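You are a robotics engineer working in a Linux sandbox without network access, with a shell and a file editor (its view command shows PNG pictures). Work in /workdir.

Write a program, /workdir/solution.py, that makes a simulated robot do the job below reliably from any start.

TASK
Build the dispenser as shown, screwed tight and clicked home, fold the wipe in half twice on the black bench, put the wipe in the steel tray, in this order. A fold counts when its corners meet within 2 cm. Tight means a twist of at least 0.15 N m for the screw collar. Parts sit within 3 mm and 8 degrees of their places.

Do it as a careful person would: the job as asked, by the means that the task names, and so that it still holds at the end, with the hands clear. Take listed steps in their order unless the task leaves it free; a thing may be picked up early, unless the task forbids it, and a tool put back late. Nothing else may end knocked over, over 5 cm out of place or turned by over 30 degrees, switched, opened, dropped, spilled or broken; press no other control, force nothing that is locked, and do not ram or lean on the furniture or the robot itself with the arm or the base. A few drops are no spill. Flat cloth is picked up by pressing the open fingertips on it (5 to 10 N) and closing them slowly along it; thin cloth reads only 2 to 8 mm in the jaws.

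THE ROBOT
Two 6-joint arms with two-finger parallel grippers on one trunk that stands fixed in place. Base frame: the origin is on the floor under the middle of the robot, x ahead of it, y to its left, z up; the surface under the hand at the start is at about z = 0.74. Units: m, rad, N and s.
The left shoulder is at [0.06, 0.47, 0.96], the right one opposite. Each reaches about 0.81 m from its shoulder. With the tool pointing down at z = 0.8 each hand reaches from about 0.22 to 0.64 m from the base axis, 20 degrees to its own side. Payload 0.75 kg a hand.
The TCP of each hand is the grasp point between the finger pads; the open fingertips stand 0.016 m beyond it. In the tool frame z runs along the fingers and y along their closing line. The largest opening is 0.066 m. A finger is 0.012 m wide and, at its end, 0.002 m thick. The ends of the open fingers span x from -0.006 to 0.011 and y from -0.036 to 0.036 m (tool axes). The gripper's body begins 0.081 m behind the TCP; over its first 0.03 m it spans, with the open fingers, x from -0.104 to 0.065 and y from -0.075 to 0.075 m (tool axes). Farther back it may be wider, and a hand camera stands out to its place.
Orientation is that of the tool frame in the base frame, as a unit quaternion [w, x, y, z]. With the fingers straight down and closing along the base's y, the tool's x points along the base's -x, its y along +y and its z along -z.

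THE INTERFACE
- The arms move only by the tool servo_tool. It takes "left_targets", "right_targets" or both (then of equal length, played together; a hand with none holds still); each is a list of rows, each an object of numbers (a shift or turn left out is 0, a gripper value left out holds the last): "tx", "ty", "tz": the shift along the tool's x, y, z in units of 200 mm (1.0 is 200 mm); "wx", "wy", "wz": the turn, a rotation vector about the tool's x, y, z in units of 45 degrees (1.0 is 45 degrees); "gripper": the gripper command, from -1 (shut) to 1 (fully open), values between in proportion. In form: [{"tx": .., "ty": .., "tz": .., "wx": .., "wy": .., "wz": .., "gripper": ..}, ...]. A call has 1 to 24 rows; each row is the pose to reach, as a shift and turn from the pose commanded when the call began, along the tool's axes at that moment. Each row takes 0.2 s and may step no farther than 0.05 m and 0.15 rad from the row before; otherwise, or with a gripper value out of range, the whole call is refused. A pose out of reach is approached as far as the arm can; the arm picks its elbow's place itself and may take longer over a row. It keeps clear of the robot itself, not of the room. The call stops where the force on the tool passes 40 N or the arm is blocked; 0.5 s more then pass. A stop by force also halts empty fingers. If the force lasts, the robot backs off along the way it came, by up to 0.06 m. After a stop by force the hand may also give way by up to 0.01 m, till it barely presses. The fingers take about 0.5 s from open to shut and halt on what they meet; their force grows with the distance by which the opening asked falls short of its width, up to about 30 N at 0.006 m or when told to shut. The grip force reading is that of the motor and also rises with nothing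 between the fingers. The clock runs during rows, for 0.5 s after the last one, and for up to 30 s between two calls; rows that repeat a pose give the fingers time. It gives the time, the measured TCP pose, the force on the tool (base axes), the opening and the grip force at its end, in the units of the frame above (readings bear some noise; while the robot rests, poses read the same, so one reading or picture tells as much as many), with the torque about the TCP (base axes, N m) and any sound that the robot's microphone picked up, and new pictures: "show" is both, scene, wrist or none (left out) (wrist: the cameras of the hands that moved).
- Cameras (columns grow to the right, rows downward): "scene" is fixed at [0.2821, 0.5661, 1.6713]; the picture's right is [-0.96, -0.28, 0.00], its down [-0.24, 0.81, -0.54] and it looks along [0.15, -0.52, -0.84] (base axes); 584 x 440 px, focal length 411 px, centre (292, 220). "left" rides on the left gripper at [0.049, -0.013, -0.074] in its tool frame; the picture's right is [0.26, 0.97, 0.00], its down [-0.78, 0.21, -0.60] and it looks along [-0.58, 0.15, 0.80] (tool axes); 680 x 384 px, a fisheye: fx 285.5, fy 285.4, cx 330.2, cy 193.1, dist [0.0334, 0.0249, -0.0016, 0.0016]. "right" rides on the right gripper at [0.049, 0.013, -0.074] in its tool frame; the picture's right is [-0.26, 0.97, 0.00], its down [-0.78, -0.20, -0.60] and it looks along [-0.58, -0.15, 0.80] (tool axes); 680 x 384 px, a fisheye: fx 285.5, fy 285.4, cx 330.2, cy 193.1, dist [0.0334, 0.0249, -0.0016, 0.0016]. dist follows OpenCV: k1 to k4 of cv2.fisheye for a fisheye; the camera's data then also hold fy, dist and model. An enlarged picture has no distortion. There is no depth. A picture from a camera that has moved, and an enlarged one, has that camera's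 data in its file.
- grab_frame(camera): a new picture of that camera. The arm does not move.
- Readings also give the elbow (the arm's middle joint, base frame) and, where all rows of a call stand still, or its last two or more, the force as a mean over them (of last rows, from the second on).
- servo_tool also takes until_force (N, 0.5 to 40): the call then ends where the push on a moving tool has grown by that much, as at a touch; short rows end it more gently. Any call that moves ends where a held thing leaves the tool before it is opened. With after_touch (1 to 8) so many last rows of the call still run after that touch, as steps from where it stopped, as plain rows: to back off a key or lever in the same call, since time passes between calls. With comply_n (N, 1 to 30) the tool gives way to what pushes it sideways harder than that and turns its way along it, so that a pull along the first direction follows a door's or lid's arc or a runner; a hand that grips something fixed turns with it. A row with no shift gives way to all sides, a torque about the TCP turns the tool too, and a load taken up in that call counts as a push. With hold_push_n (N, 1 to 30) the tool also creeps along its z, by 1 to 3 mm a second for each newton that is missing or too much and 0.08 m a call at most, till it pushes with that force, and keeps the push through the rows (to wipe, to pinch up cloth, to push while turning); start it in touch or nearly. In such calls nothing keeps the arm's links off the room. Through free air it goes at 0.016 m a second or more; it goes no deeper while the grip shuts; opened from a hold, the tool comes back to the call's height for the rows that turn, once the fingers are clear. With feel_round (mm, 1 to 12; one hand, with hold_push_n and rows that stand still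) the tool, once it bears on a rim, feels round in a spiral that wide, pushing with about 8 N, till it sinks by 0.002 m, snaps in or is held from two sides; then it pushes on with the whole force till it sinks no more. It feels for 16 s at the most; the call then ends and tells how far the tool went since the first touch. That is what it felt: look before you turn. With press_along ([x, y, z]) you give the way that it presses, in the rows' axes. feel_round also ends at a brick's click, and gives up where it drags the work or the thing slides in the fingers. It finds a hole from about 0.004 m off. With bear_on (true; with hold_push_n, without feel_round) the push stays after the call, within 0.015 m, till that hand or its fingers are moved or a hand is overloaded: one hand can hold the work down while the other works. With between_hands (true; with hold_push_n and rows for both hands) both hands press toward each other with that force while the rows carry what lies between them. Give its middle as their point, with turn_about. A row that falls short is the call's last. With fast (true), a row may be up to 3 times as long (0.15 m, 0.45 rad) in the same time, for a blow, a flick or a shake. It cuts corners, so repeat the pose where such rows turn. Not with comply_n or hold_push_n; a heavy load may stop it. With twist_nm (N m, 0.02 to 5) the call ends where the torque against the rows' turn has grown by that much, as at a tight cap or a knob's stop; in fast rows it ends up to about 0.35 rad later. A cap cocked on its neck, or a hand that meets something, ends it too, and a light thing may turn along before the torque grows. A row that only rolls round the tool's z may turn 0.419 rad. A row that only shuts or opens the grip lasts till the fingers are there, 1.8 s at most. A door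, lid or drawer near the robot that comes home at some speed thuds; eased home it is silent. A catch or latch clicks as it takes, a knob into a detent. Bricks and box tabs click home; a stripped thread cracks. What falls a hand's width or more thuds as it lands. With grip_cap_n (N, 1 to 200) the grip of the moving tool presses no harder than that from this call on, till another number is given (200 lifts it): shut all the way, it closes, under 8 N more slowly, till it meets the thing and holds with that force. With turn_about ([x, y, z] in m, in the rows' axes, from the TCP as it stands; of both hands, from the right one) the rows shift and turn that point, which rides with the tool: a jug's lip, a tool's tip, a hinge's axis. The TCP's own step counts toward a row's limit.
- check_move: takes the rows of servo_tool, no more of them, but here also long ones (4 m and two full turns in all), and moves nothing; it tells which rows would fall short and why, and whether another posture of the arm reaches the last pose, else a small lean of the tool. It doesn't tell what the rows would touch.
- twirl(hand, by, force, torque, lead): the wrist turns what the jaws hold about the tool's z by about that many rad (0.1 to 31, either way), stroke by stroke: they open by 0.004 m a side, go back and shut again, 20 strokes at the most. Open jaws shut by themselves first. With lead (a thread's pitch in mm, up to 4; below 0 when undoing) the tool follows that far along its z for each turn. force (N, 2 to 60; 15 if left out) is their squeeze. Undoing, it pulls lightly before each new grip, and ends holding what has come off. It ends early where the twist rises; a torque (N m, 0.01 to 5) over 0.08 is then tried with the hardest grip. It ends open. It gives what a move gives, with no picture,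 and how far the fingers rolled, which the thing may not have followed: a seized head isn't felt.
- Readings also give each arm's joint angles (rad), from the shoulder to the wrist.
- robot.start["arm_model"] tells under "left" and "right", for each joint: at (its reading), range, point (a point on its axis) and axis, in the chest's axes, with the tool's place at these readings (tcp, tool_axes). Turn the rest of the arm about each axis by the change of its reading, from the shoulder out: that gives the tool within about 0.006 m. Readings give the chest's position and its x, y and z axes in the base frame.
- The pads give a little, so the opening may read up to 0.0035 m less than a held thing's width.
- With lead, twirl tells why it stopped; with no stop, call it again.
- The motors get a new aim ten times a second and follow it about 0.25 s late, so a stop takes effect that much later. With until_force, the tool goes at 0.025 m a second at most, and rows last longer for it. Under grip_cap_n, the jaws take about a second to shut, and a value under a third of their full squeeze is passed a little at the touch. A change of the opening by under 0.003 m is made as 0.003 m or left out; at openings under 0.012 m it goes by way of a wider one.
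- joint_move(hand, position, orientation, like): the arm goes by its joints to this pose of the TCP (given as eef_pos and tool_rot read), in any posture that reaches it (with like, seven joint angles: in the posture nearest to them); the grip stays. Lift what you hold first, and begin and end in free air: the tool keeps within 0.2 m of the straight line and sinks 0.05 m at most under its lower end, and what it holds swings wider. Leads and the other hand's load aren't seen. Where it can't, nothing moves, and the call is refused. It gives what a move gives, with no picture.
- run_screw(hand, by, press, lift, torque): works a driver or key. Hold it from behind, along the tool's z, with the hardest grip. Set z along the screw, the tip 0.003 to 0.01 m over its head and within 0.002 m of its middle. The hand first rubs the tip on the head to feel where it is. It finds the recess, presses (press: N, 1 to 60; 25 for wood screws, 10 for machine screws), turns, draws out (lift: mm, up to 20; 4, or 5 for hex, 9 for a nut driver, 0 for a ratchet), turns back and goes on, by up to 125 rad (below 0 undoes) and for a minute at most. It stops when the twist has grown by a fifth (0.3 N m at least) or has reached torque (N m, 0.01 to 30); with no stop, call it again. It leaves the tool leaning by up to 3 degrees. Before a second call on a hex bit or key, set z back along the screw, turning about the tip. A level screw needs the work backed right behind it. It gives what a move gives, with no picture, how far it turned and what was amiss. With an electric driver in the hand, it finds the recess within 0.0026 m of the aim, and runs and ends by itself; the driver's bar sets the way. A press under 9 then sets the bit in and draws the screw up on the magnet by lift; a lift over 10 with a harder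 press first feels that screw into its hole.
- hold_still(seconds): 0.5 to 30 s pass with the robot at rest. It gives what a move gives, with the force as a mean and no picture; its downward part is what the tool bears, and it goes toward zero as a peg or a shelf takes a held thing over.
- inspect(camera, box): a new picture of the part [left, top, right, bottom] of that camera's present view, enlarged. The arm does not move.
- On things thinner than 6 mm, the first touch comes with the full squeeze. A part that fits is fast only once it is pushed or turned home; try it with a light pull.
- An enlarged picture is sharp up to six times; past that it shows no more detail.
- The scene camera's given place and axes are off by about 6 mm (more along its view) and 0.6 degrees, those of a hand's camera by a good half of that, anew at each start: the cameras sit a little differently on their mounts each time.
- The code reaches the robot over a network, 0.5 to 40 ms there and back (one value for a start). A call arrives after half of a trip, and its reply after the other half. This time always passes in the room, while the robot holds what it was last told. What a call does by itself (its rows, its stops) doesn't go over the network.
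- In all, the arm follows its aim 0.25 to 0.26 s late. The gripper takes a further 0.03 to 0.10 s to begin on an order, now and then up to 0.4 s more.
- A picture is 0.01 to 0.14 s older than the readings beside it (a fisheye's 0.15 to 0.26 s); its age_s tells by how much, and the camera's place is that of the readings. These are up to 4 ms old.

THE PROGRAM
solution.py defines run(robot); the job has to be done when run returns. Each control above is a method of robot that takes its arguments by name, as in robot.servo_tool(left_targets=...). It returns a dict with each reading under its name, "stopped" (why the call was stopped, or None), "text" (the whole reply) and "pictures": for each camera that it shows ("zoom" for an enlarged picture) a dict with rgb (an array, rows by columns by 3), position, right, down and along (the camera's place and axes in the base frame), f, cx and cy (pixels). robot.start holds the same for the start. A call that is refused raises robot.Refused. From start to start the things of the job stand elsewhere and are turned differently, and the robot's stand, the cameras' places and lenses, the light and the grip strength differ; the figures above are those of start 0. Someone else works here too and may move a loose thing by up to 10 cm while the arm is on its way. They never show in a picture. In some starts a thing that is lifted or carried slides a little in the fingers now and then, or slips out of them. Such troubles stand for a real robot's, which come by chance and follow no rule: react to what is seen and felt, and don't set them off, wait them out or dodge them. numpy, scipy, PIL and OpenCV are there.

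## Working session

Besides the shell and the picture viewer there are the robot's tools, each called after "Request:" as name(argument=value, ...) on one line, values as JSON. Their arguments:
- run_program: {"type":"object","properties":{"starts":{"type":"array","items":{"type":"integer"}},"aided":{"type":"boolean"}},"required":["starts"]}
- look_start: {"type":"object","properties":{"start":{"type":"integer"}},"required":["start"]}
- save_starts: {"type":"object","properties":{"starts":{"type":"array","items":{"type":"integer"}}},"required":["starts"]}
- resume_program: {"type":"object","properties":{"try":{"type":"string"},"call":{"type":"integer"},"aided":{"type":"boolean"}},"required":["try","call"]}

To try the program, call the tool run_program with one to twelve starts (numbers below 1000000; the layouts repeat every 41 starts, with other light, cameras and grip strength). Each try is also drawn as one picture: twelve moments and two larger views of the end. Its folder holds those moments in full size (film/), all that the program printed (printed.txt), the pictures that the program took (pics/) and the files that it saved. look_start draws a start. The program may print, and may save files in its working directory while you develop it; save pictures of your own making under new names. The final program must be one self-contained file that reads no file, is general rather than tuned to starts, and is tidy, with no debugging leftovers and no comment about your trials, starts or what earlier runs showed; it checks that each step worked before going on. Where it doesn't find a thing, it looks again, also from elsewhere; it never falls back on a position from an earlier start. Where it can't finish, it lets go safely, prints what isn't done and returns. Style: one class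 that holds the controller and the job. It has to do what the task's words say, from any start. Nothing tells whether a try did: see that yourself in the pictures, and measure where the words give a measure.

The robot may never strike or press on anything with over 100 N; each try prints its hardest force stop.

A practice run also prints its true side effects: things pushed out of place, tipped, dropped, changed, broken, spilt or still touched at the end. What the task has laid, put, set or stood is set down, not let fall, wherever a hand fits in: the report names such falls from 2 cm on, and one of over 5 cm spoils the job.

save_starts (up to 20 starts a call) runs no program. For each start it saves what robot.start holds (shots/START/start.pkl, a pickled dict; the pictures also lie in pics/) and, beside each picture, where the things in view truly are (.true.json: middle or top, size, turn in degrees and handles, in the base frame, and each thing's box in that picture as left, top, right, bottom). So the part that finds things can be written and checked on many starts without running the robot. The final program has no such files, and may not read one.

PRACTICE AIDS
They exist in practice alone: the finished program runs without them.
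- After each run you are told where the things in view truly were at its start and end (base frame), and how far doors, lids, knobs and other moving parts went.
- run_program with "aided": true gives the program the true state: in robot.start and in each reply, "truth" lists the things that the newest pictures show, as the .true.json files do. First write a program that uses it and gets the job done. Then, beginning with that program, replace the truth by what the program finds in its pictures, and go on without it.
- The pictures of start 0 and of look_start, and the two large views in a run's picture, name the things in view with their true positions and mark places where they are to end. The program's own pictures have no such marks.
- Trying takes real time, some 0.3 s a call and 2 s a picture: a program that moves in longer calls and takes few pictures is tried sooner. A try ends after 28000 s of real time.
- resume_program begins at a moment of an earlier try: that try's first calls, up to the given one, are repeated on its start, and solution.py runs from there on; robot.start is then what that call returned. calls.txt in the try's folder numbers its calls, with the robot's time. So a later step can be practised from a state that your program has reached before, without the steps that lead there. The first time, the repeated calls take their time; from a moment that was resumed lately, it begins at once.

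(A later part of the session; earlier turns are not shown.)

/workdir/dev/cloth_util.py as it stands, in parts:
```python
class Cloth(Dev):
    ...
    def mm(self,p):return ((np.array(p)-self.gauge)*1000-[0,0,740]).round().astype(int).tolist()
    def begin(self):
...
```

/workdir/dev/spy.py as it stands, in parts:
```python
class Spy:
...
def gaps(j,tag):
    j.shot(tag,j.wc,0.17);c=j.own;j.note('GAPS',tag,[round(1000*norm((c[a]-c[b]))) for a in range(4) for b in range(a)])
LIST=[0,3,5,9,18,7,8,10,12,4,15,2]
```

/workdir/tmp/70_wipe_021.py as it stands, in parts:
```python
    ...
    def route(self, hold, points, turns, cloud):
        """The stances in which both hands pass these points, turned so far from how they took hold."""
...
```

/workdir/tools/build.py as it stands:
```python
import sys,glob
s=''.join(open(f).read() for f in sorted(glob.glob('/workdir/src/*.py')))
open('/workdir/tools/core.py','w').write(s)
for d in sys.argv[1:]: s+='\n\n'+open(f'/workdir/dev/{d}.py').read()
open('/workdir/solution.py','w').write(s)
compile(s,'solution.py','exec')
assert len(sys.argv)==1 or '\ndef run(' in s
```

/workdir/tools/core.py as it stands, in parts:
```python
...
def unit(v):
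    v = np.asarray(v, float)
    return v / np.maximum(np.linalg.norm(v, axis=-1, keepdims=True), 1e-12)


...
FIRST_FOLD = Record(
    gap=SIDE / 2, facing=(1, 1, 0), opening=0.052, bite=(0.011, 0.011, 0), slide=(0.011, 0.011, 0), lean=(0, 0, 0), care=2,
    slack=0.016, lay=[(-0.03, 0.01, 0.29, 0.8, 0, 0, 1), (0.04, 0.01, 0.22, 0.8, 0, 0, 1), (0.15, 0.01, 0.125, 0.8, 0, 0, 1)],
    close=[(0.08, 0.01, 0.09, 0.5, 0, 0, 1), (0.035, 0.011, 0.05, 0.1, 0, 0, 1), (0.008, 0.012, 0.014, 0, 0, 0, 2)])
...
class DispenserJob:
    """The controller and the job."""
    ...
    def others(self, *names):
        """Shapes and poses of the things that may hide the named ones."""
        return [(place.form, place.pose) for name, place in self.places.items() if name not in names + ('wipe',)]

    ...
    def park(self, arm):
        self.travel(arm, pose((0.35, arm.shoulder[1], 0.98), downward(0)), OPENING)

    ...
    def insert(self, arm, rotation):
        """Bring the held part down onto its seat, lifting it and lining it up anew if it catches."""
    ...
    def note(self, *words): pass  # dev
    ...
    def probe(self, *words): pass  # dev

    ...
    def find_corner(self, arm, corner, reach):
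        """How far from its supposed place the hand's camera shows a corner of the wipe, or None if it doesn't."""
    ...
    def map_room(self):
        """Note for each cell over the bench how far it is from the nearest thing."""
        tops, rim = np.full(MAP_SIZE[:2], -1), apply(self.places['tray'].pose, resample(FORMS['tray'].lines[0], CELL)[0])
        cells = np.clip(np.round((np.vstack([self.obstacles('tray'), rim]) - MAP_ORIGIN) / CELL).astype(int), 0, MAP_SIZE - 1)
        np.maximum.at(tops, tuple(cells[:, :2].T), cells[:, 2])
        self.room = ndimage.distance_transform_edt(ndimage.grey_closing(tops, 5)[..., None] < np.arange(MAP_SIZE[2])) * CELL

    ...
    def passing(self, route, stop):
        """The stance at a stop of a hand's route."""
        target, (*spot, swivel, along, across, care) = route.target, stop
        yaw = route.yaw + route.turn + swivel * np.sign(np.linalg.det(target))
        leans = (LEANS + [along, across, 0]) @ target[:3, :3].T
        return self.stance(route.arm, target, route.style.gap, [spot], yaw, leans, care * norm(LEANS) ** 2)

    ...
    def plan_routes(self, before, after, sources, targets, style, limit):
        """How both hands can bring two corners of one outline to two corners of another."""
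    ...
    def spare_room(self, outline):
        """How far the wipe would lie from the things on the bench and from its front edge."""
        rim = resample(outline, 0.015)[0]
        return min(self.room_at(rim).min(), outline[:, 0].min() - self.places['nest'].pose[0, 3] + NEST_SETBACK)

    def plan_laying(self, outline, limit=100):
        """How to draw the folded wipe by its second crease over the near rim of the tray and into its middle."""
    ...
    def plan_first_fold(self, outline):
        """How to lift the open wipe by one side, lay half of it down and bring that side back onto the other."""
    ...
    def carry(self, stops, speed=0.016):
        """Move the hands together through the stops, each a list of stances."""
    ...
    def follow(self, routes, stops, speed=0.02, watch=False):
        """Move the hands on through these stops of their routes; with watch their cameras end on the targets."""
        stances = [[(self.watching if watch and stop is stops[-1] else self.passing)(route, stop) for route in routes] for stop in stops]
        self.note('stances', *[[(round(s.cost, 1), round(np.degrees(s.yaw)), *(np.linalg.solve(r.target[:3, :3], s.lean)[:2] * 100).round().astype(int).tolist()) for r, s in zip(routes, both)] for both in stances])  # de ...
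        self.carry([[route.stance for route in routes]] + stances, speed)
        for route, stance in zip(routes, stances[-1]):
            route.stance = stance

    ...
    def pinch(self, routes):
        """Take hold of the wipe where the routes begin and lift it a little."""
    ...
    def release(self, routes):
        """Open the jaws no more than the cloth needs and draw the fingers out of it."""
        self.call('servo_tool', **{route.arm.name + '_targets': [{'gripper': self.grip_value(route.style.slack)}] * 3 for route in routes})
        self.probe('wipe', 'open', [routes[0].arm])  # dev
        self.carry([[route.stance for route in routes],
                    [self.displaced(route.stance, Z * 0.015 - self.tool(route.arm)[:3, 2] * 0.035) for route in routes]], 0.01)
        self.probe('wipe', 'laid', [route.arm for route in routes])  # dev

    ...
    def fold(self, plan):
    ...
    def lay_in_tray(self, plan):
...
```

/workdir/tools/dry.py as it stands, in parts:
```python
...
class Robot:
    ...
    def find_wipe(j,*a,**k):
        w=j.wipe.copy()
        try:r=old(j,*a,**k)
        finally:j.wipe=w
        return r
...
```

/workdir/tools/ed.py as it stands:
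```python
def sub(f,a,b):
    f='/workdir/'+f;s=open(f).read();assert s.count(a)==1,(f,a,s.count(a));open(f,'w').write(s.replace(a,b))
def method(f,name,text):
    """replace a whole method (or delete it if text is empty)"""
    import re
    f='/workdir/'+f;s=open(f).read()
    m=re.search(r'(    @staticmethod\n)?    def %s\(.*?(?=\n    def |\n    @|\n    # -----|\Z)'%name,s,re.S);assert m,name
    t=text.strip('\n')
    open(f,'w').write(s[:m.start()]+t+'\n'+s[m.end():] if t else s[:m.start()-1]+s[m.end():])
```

View /workdir/tmp/m2.jpg

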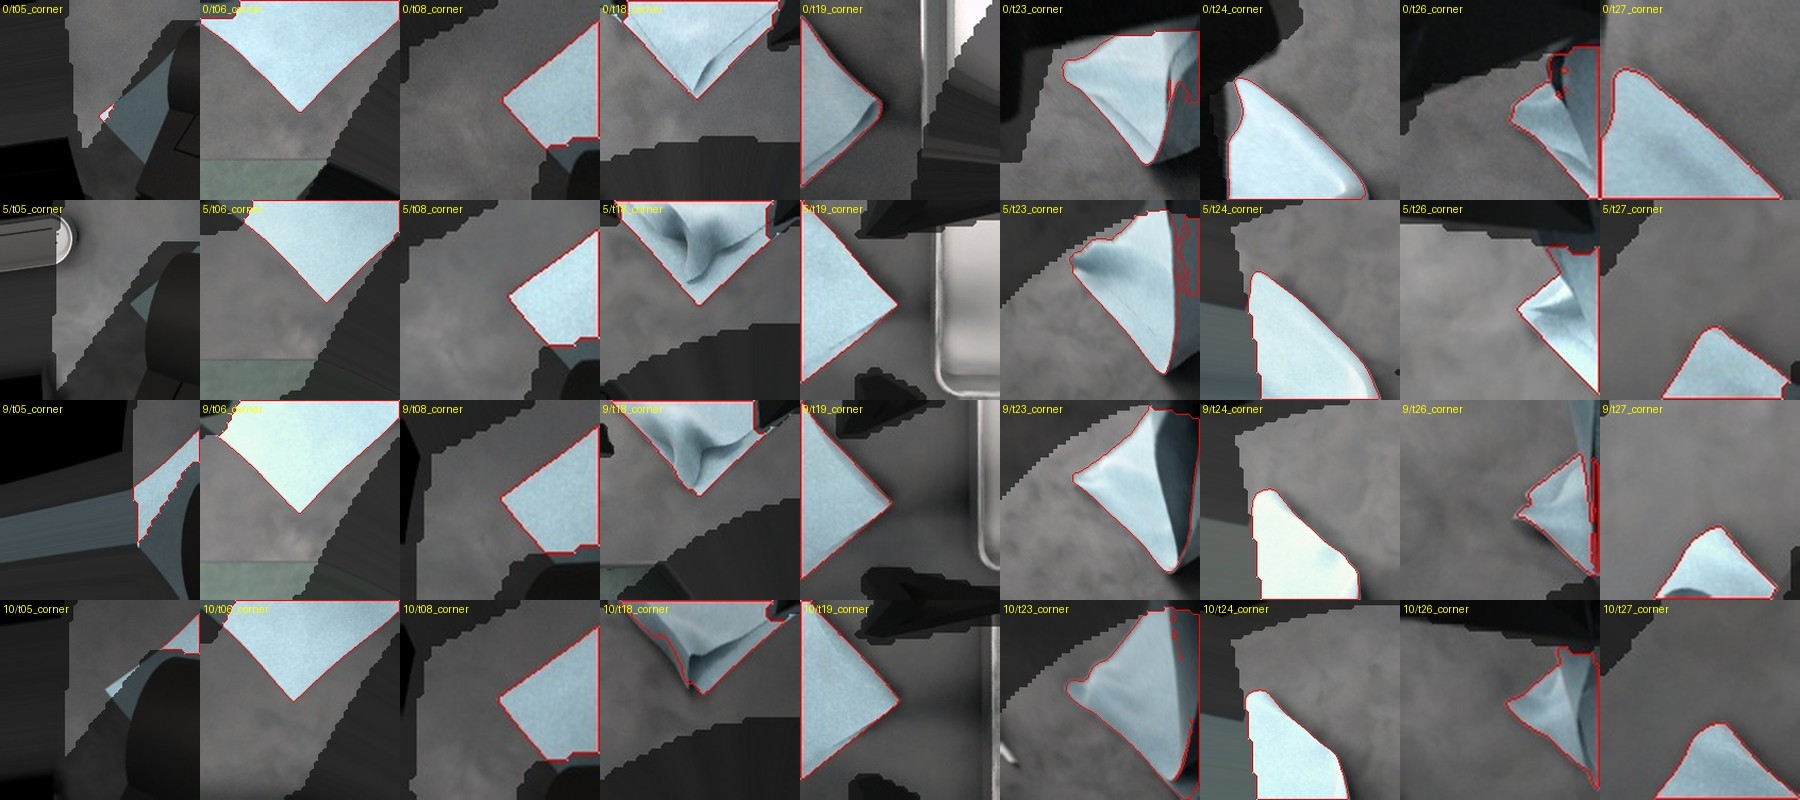

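View /workdir/tmp/m.jpg

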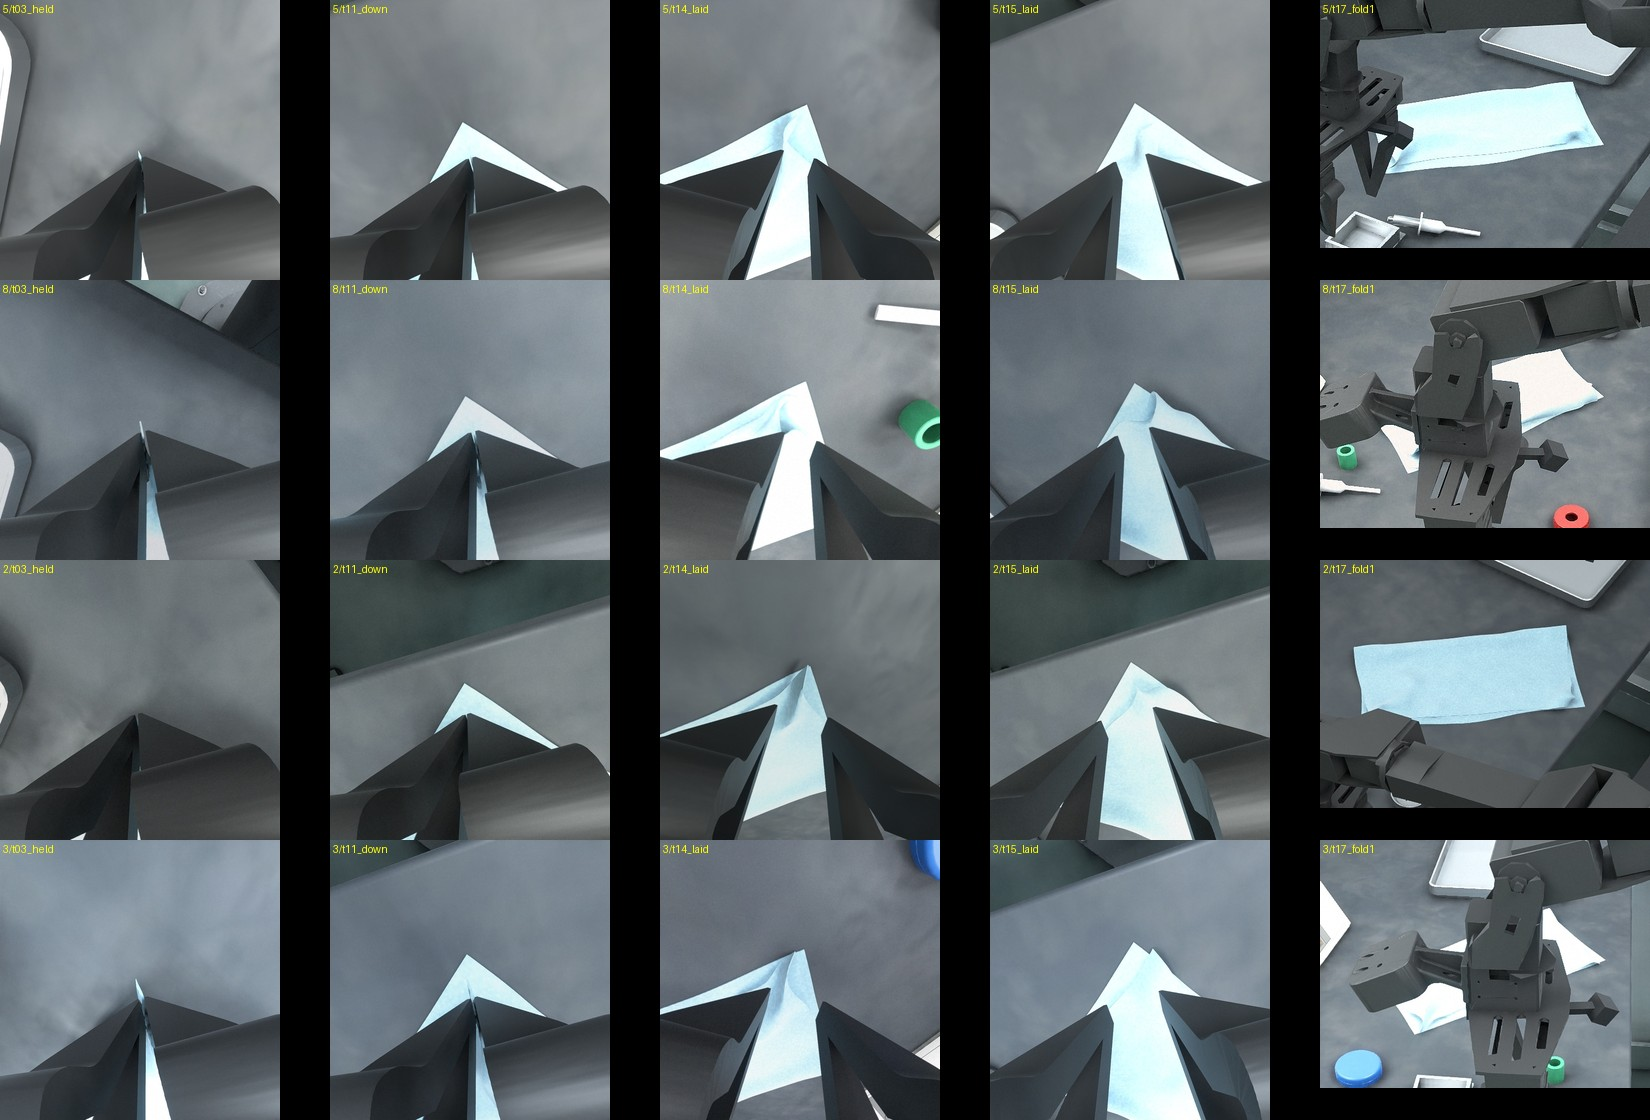

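```bash
cd /workdir
cat tools/dry.py; cat > dev/cloth8.py <<'E'
MID=Record(gap=0.0725,facing=(1,0,0),opening=0.046,lean=(0,0,0),care=1.5,slack=0.018)
def variant(k):
    F=FIRST_FOLD;F.slack=0.02
    x,h,sw,la=[(0.014,0.022,0,0),(0.02,0.03,0,0),(0.016,0.02,0.7,0.6)][k%3]
    F.lay=[(-0.03,0.013,0.29,0.8,0,0,1),(0.04,0.013,0.22,0.8,0,0,1),(0.15,0.013,0.125,0.8,0,0,1),(0.11,0.014,0.1,0.6,0,0,1)]
    F.close=[(0.07,0.015,0.072,0.4+sw/3,la/3,0,1),(0.042,0.016,0.05,0.1+sw*0.8,la*0.7,0,1),(x,0.016,h,sw,la,0,2)]
    d=(0.02,0.03)[k%2];top=(0.135,0.165)[(k//2)%2];MID.speed=(0.012,0.035,0.02)[k//4];a=d+(0.002,0.002,0.009)[k//4]
    MID.opening=d+0.018;MID.bite=(0,d-MID.opening/2,0);MID.slide=(0,MID.opening/2,0);MID.d=d
    MID.lay=[(0.15,a,top,0,0,0.6,1)];MID.close=[(0.105,a,0.115,0,0,0.6,1),(0.05,a,0.05,0,0,0.6,1),(0.008,a,0.02,0,0.3,0.6,1)]
def pinching(j,route):
    if route.style is not MID:return DispenserJob.pinching(j,route)
    MID.gap=0.2;s=DispenserJob.pinching(j,route);MID.gap=0.0725;return s
def plan_second_fold(j,outline,limit=100):
    best=Record(cost=np.inf)
    for end in ([0,3],[1,2]):
        Q=outline.copy();others=[i^1 for i in end];Q[others]=(outline[others]+outline[end])/2
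        sources=sorted(others,key=lambda i:-Q[i,1])
        for shift in (0.07,0.12):
            after=Q+unit(Q[others[0]]-Q[end[0]])*shift;result=after[end+others[::-1]];room=j.spare_room(after)
            if room>0.015:
                cost=0.02/room+j.plan_laying(result,limit).cost
                plan=j.plan_routes(Q,after,sources,sources,MID,min(limit,best.cost)-cost)
                if plan.cost<np.inf:best=Record(cost=plan.cost+cost,routes=plan.routes,result=result,first=sources.index(others[0]))
    return best
Cloth.pinching=pinching;Cloth.plan_second_fold=plan_second_fold
def middle(j,plan):
    routes=j.routes=plan.routes;a,b=routes[plan.first],routes[1-plan.first]
    def at(r,stop,gap):
        MID.gap=gap;s=j.passing(Record(**{**vars(r),'target':r.source,'turn':0}),stop);MID.gap=0.0725;j.note('at',s.cost,s.lean);return s
    j.pinch([a]);s=at(a,(0,MID.d,0.02,0,0,0.75,1),0.035);j.carry([[a.stance],[s]]);a.stance=s
    j.pinch([b])
    up=[[at(r,(0,MID.lay[0][1],z,0,0,0.6,1),0.0725) for r in routes] for z in (0.06,MID.lay[0][2])]
    j.carry([[r.stance for r in routes]]+up,0.02)
    for r,s in zip(routes,up[-1]):r.stance=s
    j.follow(routes,MID.lay);j.probe('wipe','crease')
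    j.follow(routes,MID.close,MID.speed);j.probe('wipe','down',j.arms);j.release(routes);j.wipe=plan.result
def main(j,robot):
    L,R=j.arms;j.robot=Spy(robot,j);j.begin();k=LIST.index(j.layout);variant(k);j.map_room()
    j.phase=1;p=j.plan_first_fold(j.wipe);j.note('PLAN',p.cost);j.fold(p)
    j.phase=2;j.find_wipe();gaps(j,'fold1');j.note('OUTLINE',j.mm(j.wipe),'hull',(j.hull*1000).round().astype(int).tolist())
    p=j.plan_second_fold(j.wipe,500);j.note('PLAN',p.cost);middle(j,p)
    j.phase=3;j.find_wipe();j.park(R);gaps(j,'fold2');j.note('OUTLINE',j.mm(j.wipe),'hull',(j.hull*1000).round().astype(int).tolist())
    p=j.plan_laying(j.wipe,300);j.note('PLAN',p.cost);j.lay_in_tray(p)
    j.park(R);gaps(j,'tray')
E
cat src/50_plan.py; export OMP_NUM_THREADS=1 OPENBLAS_NUM_THREADS=1; python tools/build.py cache util cloth_util spy cloth8 && time python tools/dry.py 0; grep -E "PLAN|stance|^.* at |Error|line " tmp/dry/log.txt | cut -c1-220
```

```text
"""Run solution.py against a crude stand-in robot, to catch coding slips."""
import sys,os,pickle,runpy,numpy as np,copy,shutil
from scipy.spatial.transform import Rotation as R
class Robot:
    class Refused(Exception):pass
    def __init__(s,n):
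        s.start=pickle.load(open(f'/workdir/shots/{n}/start.pkl','rb'));s.st={k:v for k,v in s.start.items() if k!='pictures'}
        import json,glob
        t=json.load(open(glob.glob(f'/workdir/shots/{n}/pics/*scene*.true.json')[0]));s.truth=s.start['truth']=t if isinstance(t,list) else t.get('things',t.get('truth'))
        s.T={a:s.pose(s.st[a+'_eef_pos'],s.st[a+'_tool_rot']) for a in('left','right')};s.T0=copy.deepcopy(s.T)
    def pose(s,p,q):
        T=np.eye(4);T[:3,3]=p;T[:3,:3]=R.from_quat([*q[1:],q[0]]).as_matrix();return T
    def reply(s,**more):
        for a,T in s.T.items():
            q=R.from_matrix(T[:3,:3]).as_quat();s.st[a+'_eef_pos']=T[:3,3].tolist();s.st[a+'_tool_rot']=[q[3],*q[:3]]
        return dict(s.st,stopped=None,text='',truth=s.truth,**more)
    def servo_tool(s,left_targets=None,right_targets=None,**o):
        if left_targets and right_targets:assert len(left_targets)==len(right_targets)
        for a,rows in(('left',left_targets),('right',right_targets)):
            if not rows:continue
            assert len(rows)<=24;last=np.eye(4)
            for r in rows:
                S=np.eye(4);S[:3,3]=[r.get(k,0)*.2 for k in('tx','ty','tz')];S[:3,:3]=R.from_rotvec([r.get(k,0)*np.pi/4 for k in('wx','wy','wz')]).as_matrix()
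                D=np.linalg.inv(last)@S;last=S
                if np.linalg.norm(D[:3,3])>.05 or R.from_matrix(D[:3,:3]).magnitude()>.15:raise s.Refused('long row')
                if 'gripper' in r:s.st[a+'_grip_width']=max(0.002,(r['gripper']+1)*.033)
            s.T[a]=s.T[a]@last
        s.st['clock']+=0.5+0.2*len(left_targets or right_targets)
        return s.reply()
    def hold_still(s,seconds):s.st['clock']+=seconds;return s.reply()
    def joint_move(s,hand,position,orientation,like):s.T[hand]=s.pose(position,orientation);return s.reply()
    def pic(s,c):
        p=dict(s.start['pictures'][c])
        if c in s.T:
            D=s.T[c]@np.linalg.inv(s.T0[c]);p['position']=D[:3,:3]@p['position']+D[:3,3]
            for k in('right','down','along'):p[k]=D[:3,:3]@p[k]
        return p
    def grab_frame(s,camera):return s.reply(pictures={camera:s.pic(camera)})
    def inspect(s,camera,box):return s.reply(pictures={'zoom':s.pic(camera)})
if __name__=='__main__':
    shutil.rmtree('/workdir/tmp/dry',ignore_errors=True);os.makedirs('/workdir/tmp/dry');os.chdir('/workdir/tmp/dry')
    g={};exec(compile(open('/workdir/solution.py').read(),'/workdir/solution.py','exec'),g);J=g['DispenserJob'];old=J.find_wipe
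    def find_wipe(j,*a,**k):
        w=j.wipe.copy()
        try:r=old(j,*a,**k)
        finally:j.wipe=w
        return r
    J.find_wipe=find_wipe
    g['run'](Robot(int(sys.argv[1])))

    # ------------------------------------------------------------------ keeping clear

    def obstacles(self, *spared):
        """Points on all that stands on the bench, but for the named things."""
        return np.vstack([ROBOT_STAND] + [apply(T, form.skin) for form, T in self.others(*spared) if form.bodies])

    @staticmethod
    def hand_points(T, opening):
        return apply(T, np.vstack([PALM_SKIN] + [(FINGER_SKIN + Y * opening / 2) * [1, side, 1] for side in (1, -1)]))

    def clearance(self, arm, T, opening, cloud, held=None):
        """Least room between the points and the arm at this pose, with what it holds; the palm keeps 8 mm more."""
        local = apply(inverse(T), cloud)
        local = local[norm(local + Z * 0.07) < 0.21]
        beside = local[norm(local + Z * 0.03) < 0.11]
        beside[:, 1] = np.abs(beside[:, 1]) - opening / 2
        tests = [(planes, local, 0.008) for planes in PALM_FACES] + [(planes, beside, 0) for planes in FINGER_FACES]
        rooms = [(points @ planes[:, :3].T + planes[:, 3]).max(1).min() - more for planes, points, more in tests if len(points)]
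        if held and len(local):
            inside, corners = apply(inverse(held.pose), local), held.form.corners
            rooms.append(np.maximum(corners.min(0) - inside, inside - corners.max(0)).max(1).min())
            rooms.append(apply(T @ held.pose, corners)[:, 2].min() - BENCH)
        q = self.joints(arm, T)
        forearm = -heading(q[0]) * np.sin(q[1] + q[2]) - Z * np.cos(q[1] + q[2])
        high = cloud[cloud[:, 2] > BENCH + 0.06] - apply(T, -Z * arm.lengths[2])
        rooms.append(norm(high - np.outer(np.clip(high @ forearm, 0, arm.lengths[1]), forearm)).min() - 0.045)
        return min(0.04, apply(T, np.vstack(PALM))[:, 2].min() - BENCH - 0.006, *rooms)

    def travel(self, arm, goal, opening=None):
        """Go to a pose in free air, over what stands in the way."""
        self.anchor(arm)
        other = self.left if arm is self.right else self.right
        start, cloud = self.tool(arm), np.vstack([self.obstacles(), self.hand_points(self.tool(other), other.width)])
        width = arm.width if opening is None else max(arm.width, opening)
        wanted = min(0.02, *[self.clearance(arm, T, width, cloud, arm.held) - 0.003 for T in (start, goal)])
        top = max(start[2, 3], goal[2, 3])
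        detours = [[]] + [[shifted(T, Z * (top + rise - T[2, 3]) - X * back * (T[0, 3] > 0.45)) for T in (start, goal)]
                          for rise, back in ((0, 0), (0.04, 0), (0.08, 0), (0.04, 0.06), (0.12, 0), (0.12, 0.08))]
        best = (-np.inf, None)
        for detour in detours:
            stops = [start] + [T for T in detour if min(norm((T - end)[:3, 3]) for end in (start, goal)) > 0.004] + [goal]
            path = np.vstack([self.line(arm, b, a) for a, b in zip(stops, stops[1:])])
            poses = [self.tool(arm, q) for q in path]
            room = min(self.clearance(arm, T, width, cloud, arm.held) - 0.05 * max(0, self.strain(arm, T) - 1.2) for T in poses)
            if room > best[0]:
                best = (room, path)
            if room >= wanted:
                break
        return self.drive([(arm, best[1], opening)], relax=True)

    def effort(self, arm, T, opening, cloud, rise):
        """Cost of coming down to a pose from so far above it; infinite if the arm can't or would hit something."""
        above = shifted(T, Z * rise)
        strain = max(self.strain(arm, T), self.strain(arm, above))
        if strain >= 1:
            return np.inf
        room = min(self.clearance(arm, shifted(T, Z * up), opening, cloud) for up in {0, min(0.012, rise), rise})
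        return np.inf if room < 0.0005 else 2 * strain ** 2 + 0.005 / room

    # ------------------------------------------------------------------ choosing grasps

    @staticmethod
    def grasp(height, roll, pitch):
        """The tool's pose in a part's frame: across its diameter at a height, pitched away from its axis."""
        R = turn(Z * roll) @ turn(Y * pitch) @ downward(0)
        return pose(Z * height - R @ PAD, R)

    @staticmethod
    def off_bench(T, opening):
        """The pose, raised if the fingertips would come too near the bench."""
        tips = apply(T, block((-1, 9), (-500 * opening - 2, 500 * opening + 2), (16,)))
        return shifted(T, Z * max(0, BENCH + 0.003 - tips[:, 2].min()))

    def plan_transfer(self, arm, name, grip, source, targets, rise, upright):
        """The best way to take a part from its pose to one of the target poses, or None.

        upright tells how much it matters that the tool stays near the part's axis.
        """
        height, span = grip
        opening, cloud = min(OPENING, span + 0.015), self.obstacles(name)
        level = azimuth(source[2, :3]) if abs(source[2, 2]) < 0.98 else azimuth(source[:3, :3].T @ (source[:3, 3] - arm.shoulder))
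        options = []
        for pitch in np.radians(np.arange(-150, 151, 10)):
            end_on = 0.8 * np.exp(-((pitch - 0.5) / 0.22) ** 2)     # seen along its axis, a part's tilt doesn't show
            for roll in level + np.arange(24) * np.pi / 12:
                T = self.off_bench(source @ self.grasp(height, roll, pitch), opening)
                if T[2, 2] < -0.6 and self.strain(arm, T) < 1:
                    twist = abs(self.joints(arm, T)[5] - arm.q[5])
                    cost = upright * pitch ** 2 + end_on + np.arccos(-T[2, 2]) ** 2 + 3 * T[2, 1] ** 2 + 0.04 * twist
                    options.append((cost, roll, pitch, T))
        best, ends = Record(cost=np.inf), {}
        for cost, roll, pitch, T in sorted(options, key=lambda option: option[0]):
            if cost < best.cost:
                cost += self.effort(arm, T, opening, cloud, 0.05)
            if cost >= best.cost:
                continue
            key = (roll if name == 'bottle' else 0.0, pitch)
            if key not in ends:
                poses = [target @ self.grasp(height, *key) for target in targets]
                ends[key] = [(self.effort(arm, end, opening, cloud, rise), end) for end in poses if end[2, 2] < -0.3]
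            for effort, end in ends[key]:
                total = cost + effort + 0.04 * np.abs(self.joints(arm, end) - self.joints(arm, T))[3:].sum()
                if total < best.cost:
                    best = Record(cost=total, start=T, end=end, pitch=pitch, point=Z * height, span=span, opening=opening)
        return best if best.cost < np.inf else None
4 6s PLAN 4.2407
7 10s stance left [0.317 0.116 0.74 ] yaw -47.4029 lean 0.0500 cost 0.0425 seen None
16 22s stance right [ 0.308 -0.163  0.74 ] yaw 42.4355 lean 0.0000 cost 0.0604 seen None
27 36s stances ((0.0000 -106 0 15) (0.0000 75 0 15)) ((0.0000 -106 0 15) (0.0000 75 0 15)) ((0.1000 -106 15 30) (0.0000 75 0 15)) ((0.4000 -129 0 15) (0.4000 98 0 15))
34 46s stances ((1.1000 -118 30 0) (0.8000 87 30 0))
40 49s stances ((0.0000 -66 0 15) (0.0000 35 0 0)) ((0.0000 -60 0 0) (0.0000 29 0 0))
60 70s PLAN 2.8571
63 75s stance left [ 0.341 -0.     0.74 ] yaw 75.0000 lean -0.1768 cost 0.1463 seen None
72 87s at 215.8745 [ 0.385 -0.88   0.   ]
77 96s stance right [ 0.479 -0.037  0.74 ] yaw -105.0000 lean 0.2475 cost 0.3607 seen None
86 108s at 0.1259 [ 0.435 -0.116  0.   ]
86 108s at 0.5213 [-0.318  0.551  0.   ]
86 108s at 0.0912 [ 0.435 -0.116  0.   ]
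86 108s at 0.4227 [-0.318  0.551  0.   ]
87 111s stances ((0.1000 75 0 45) (0.6000 -105 60 45))
89 113s stances ((0.1000 75 0 45) (0.3000 -105 45 45)) ((0.1000 75 -15 45) (0.2000 -105 30 45)) ((0.6000 75 -30 45) (0.1000 -105 30 45))
111 143s PLAN 0.5471
112 147s stance right [ 0.38 -0.13  0.74] yaw -15.0000 lean 0.0000 cost 0.0074 seen None
121 159s stances ((0.0000 0 0 0)) ((0.0000 0 0 0))
123 163s stances ((0.0000 0 0 0)) ((0.1000 0 0 0))
real	0m32.203s
user	0m28.147s
sys	0m0.321s
```

```bash
cd /workdir && python - <<'E'
import sys;sys.path.insert(0,'tools')
from ed import *
sub('dev/cloth8.py',"s=at(a,(0,MID.d,0.02,0,0,0.75,1),0.035)","s=at(a,(0,MID.d,0.02,0,0,0.75,20),0.08)")
sub('dev/cloth8.py',"Cloth.pinching=pinching;","Cloth.find_corner=lambda j,*a:None if j.phase==2 else DispenserJob.find_corner(j,*a)\nCloth.pinching=pinching;")
E
export OMP_NUM_THREADS=1 OPENBLAS_NUM_THREADS=1; python tools/build.py cache util cloth_util spy cloth8 && time python tools/dry.py 5; grep -E "PLAN|stance |s at |Error|line " tmp/dry/log.txt | cut -c1-220
```

```text
4 6s PLAN 5.7567
7 10s stance left [0.371 0.158 0.74 ] yaw -46.4497 lean 0.0500 cost 0.1173 seen None
17 24s stance right [ 0.366 -0.12   0.74 ] yaw 43.3491 lean 0.0000 cost 0.1298 seen None
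61 74s PLAN 3.0340
62 78s stance left [0.381 0.06  0.74 ] yaw 60.0000 lean -0.0354 cost 0.0260 seen None
71 90s at 2.2151 [ 0.39  -0.225  0.   ]
73 95s stance right [ 0.505 -0.012  0.74 ] yaw 60.0000 lean 0.3889 cost 0.7398 seen None
82 107s at 0.1422 [ 0.465 -0.095  0.   ]
82 107s at 0.6741 [-0.09   0.745  0.   ]
82 107s at 0.0727 [ 0.595 -0.17   0.   ]
82 107s at 0.5900 [-0.09   0.745  0.   ]
106 137s PLAN 0.7672
107 141s stance right [ 0.385 -0.076  0.74 ] yaw -30.0000 lean -0.0354 cost 0.0594 seen None
real	0m32.795s
user	0m29.777s
sys	0m0.305s
```

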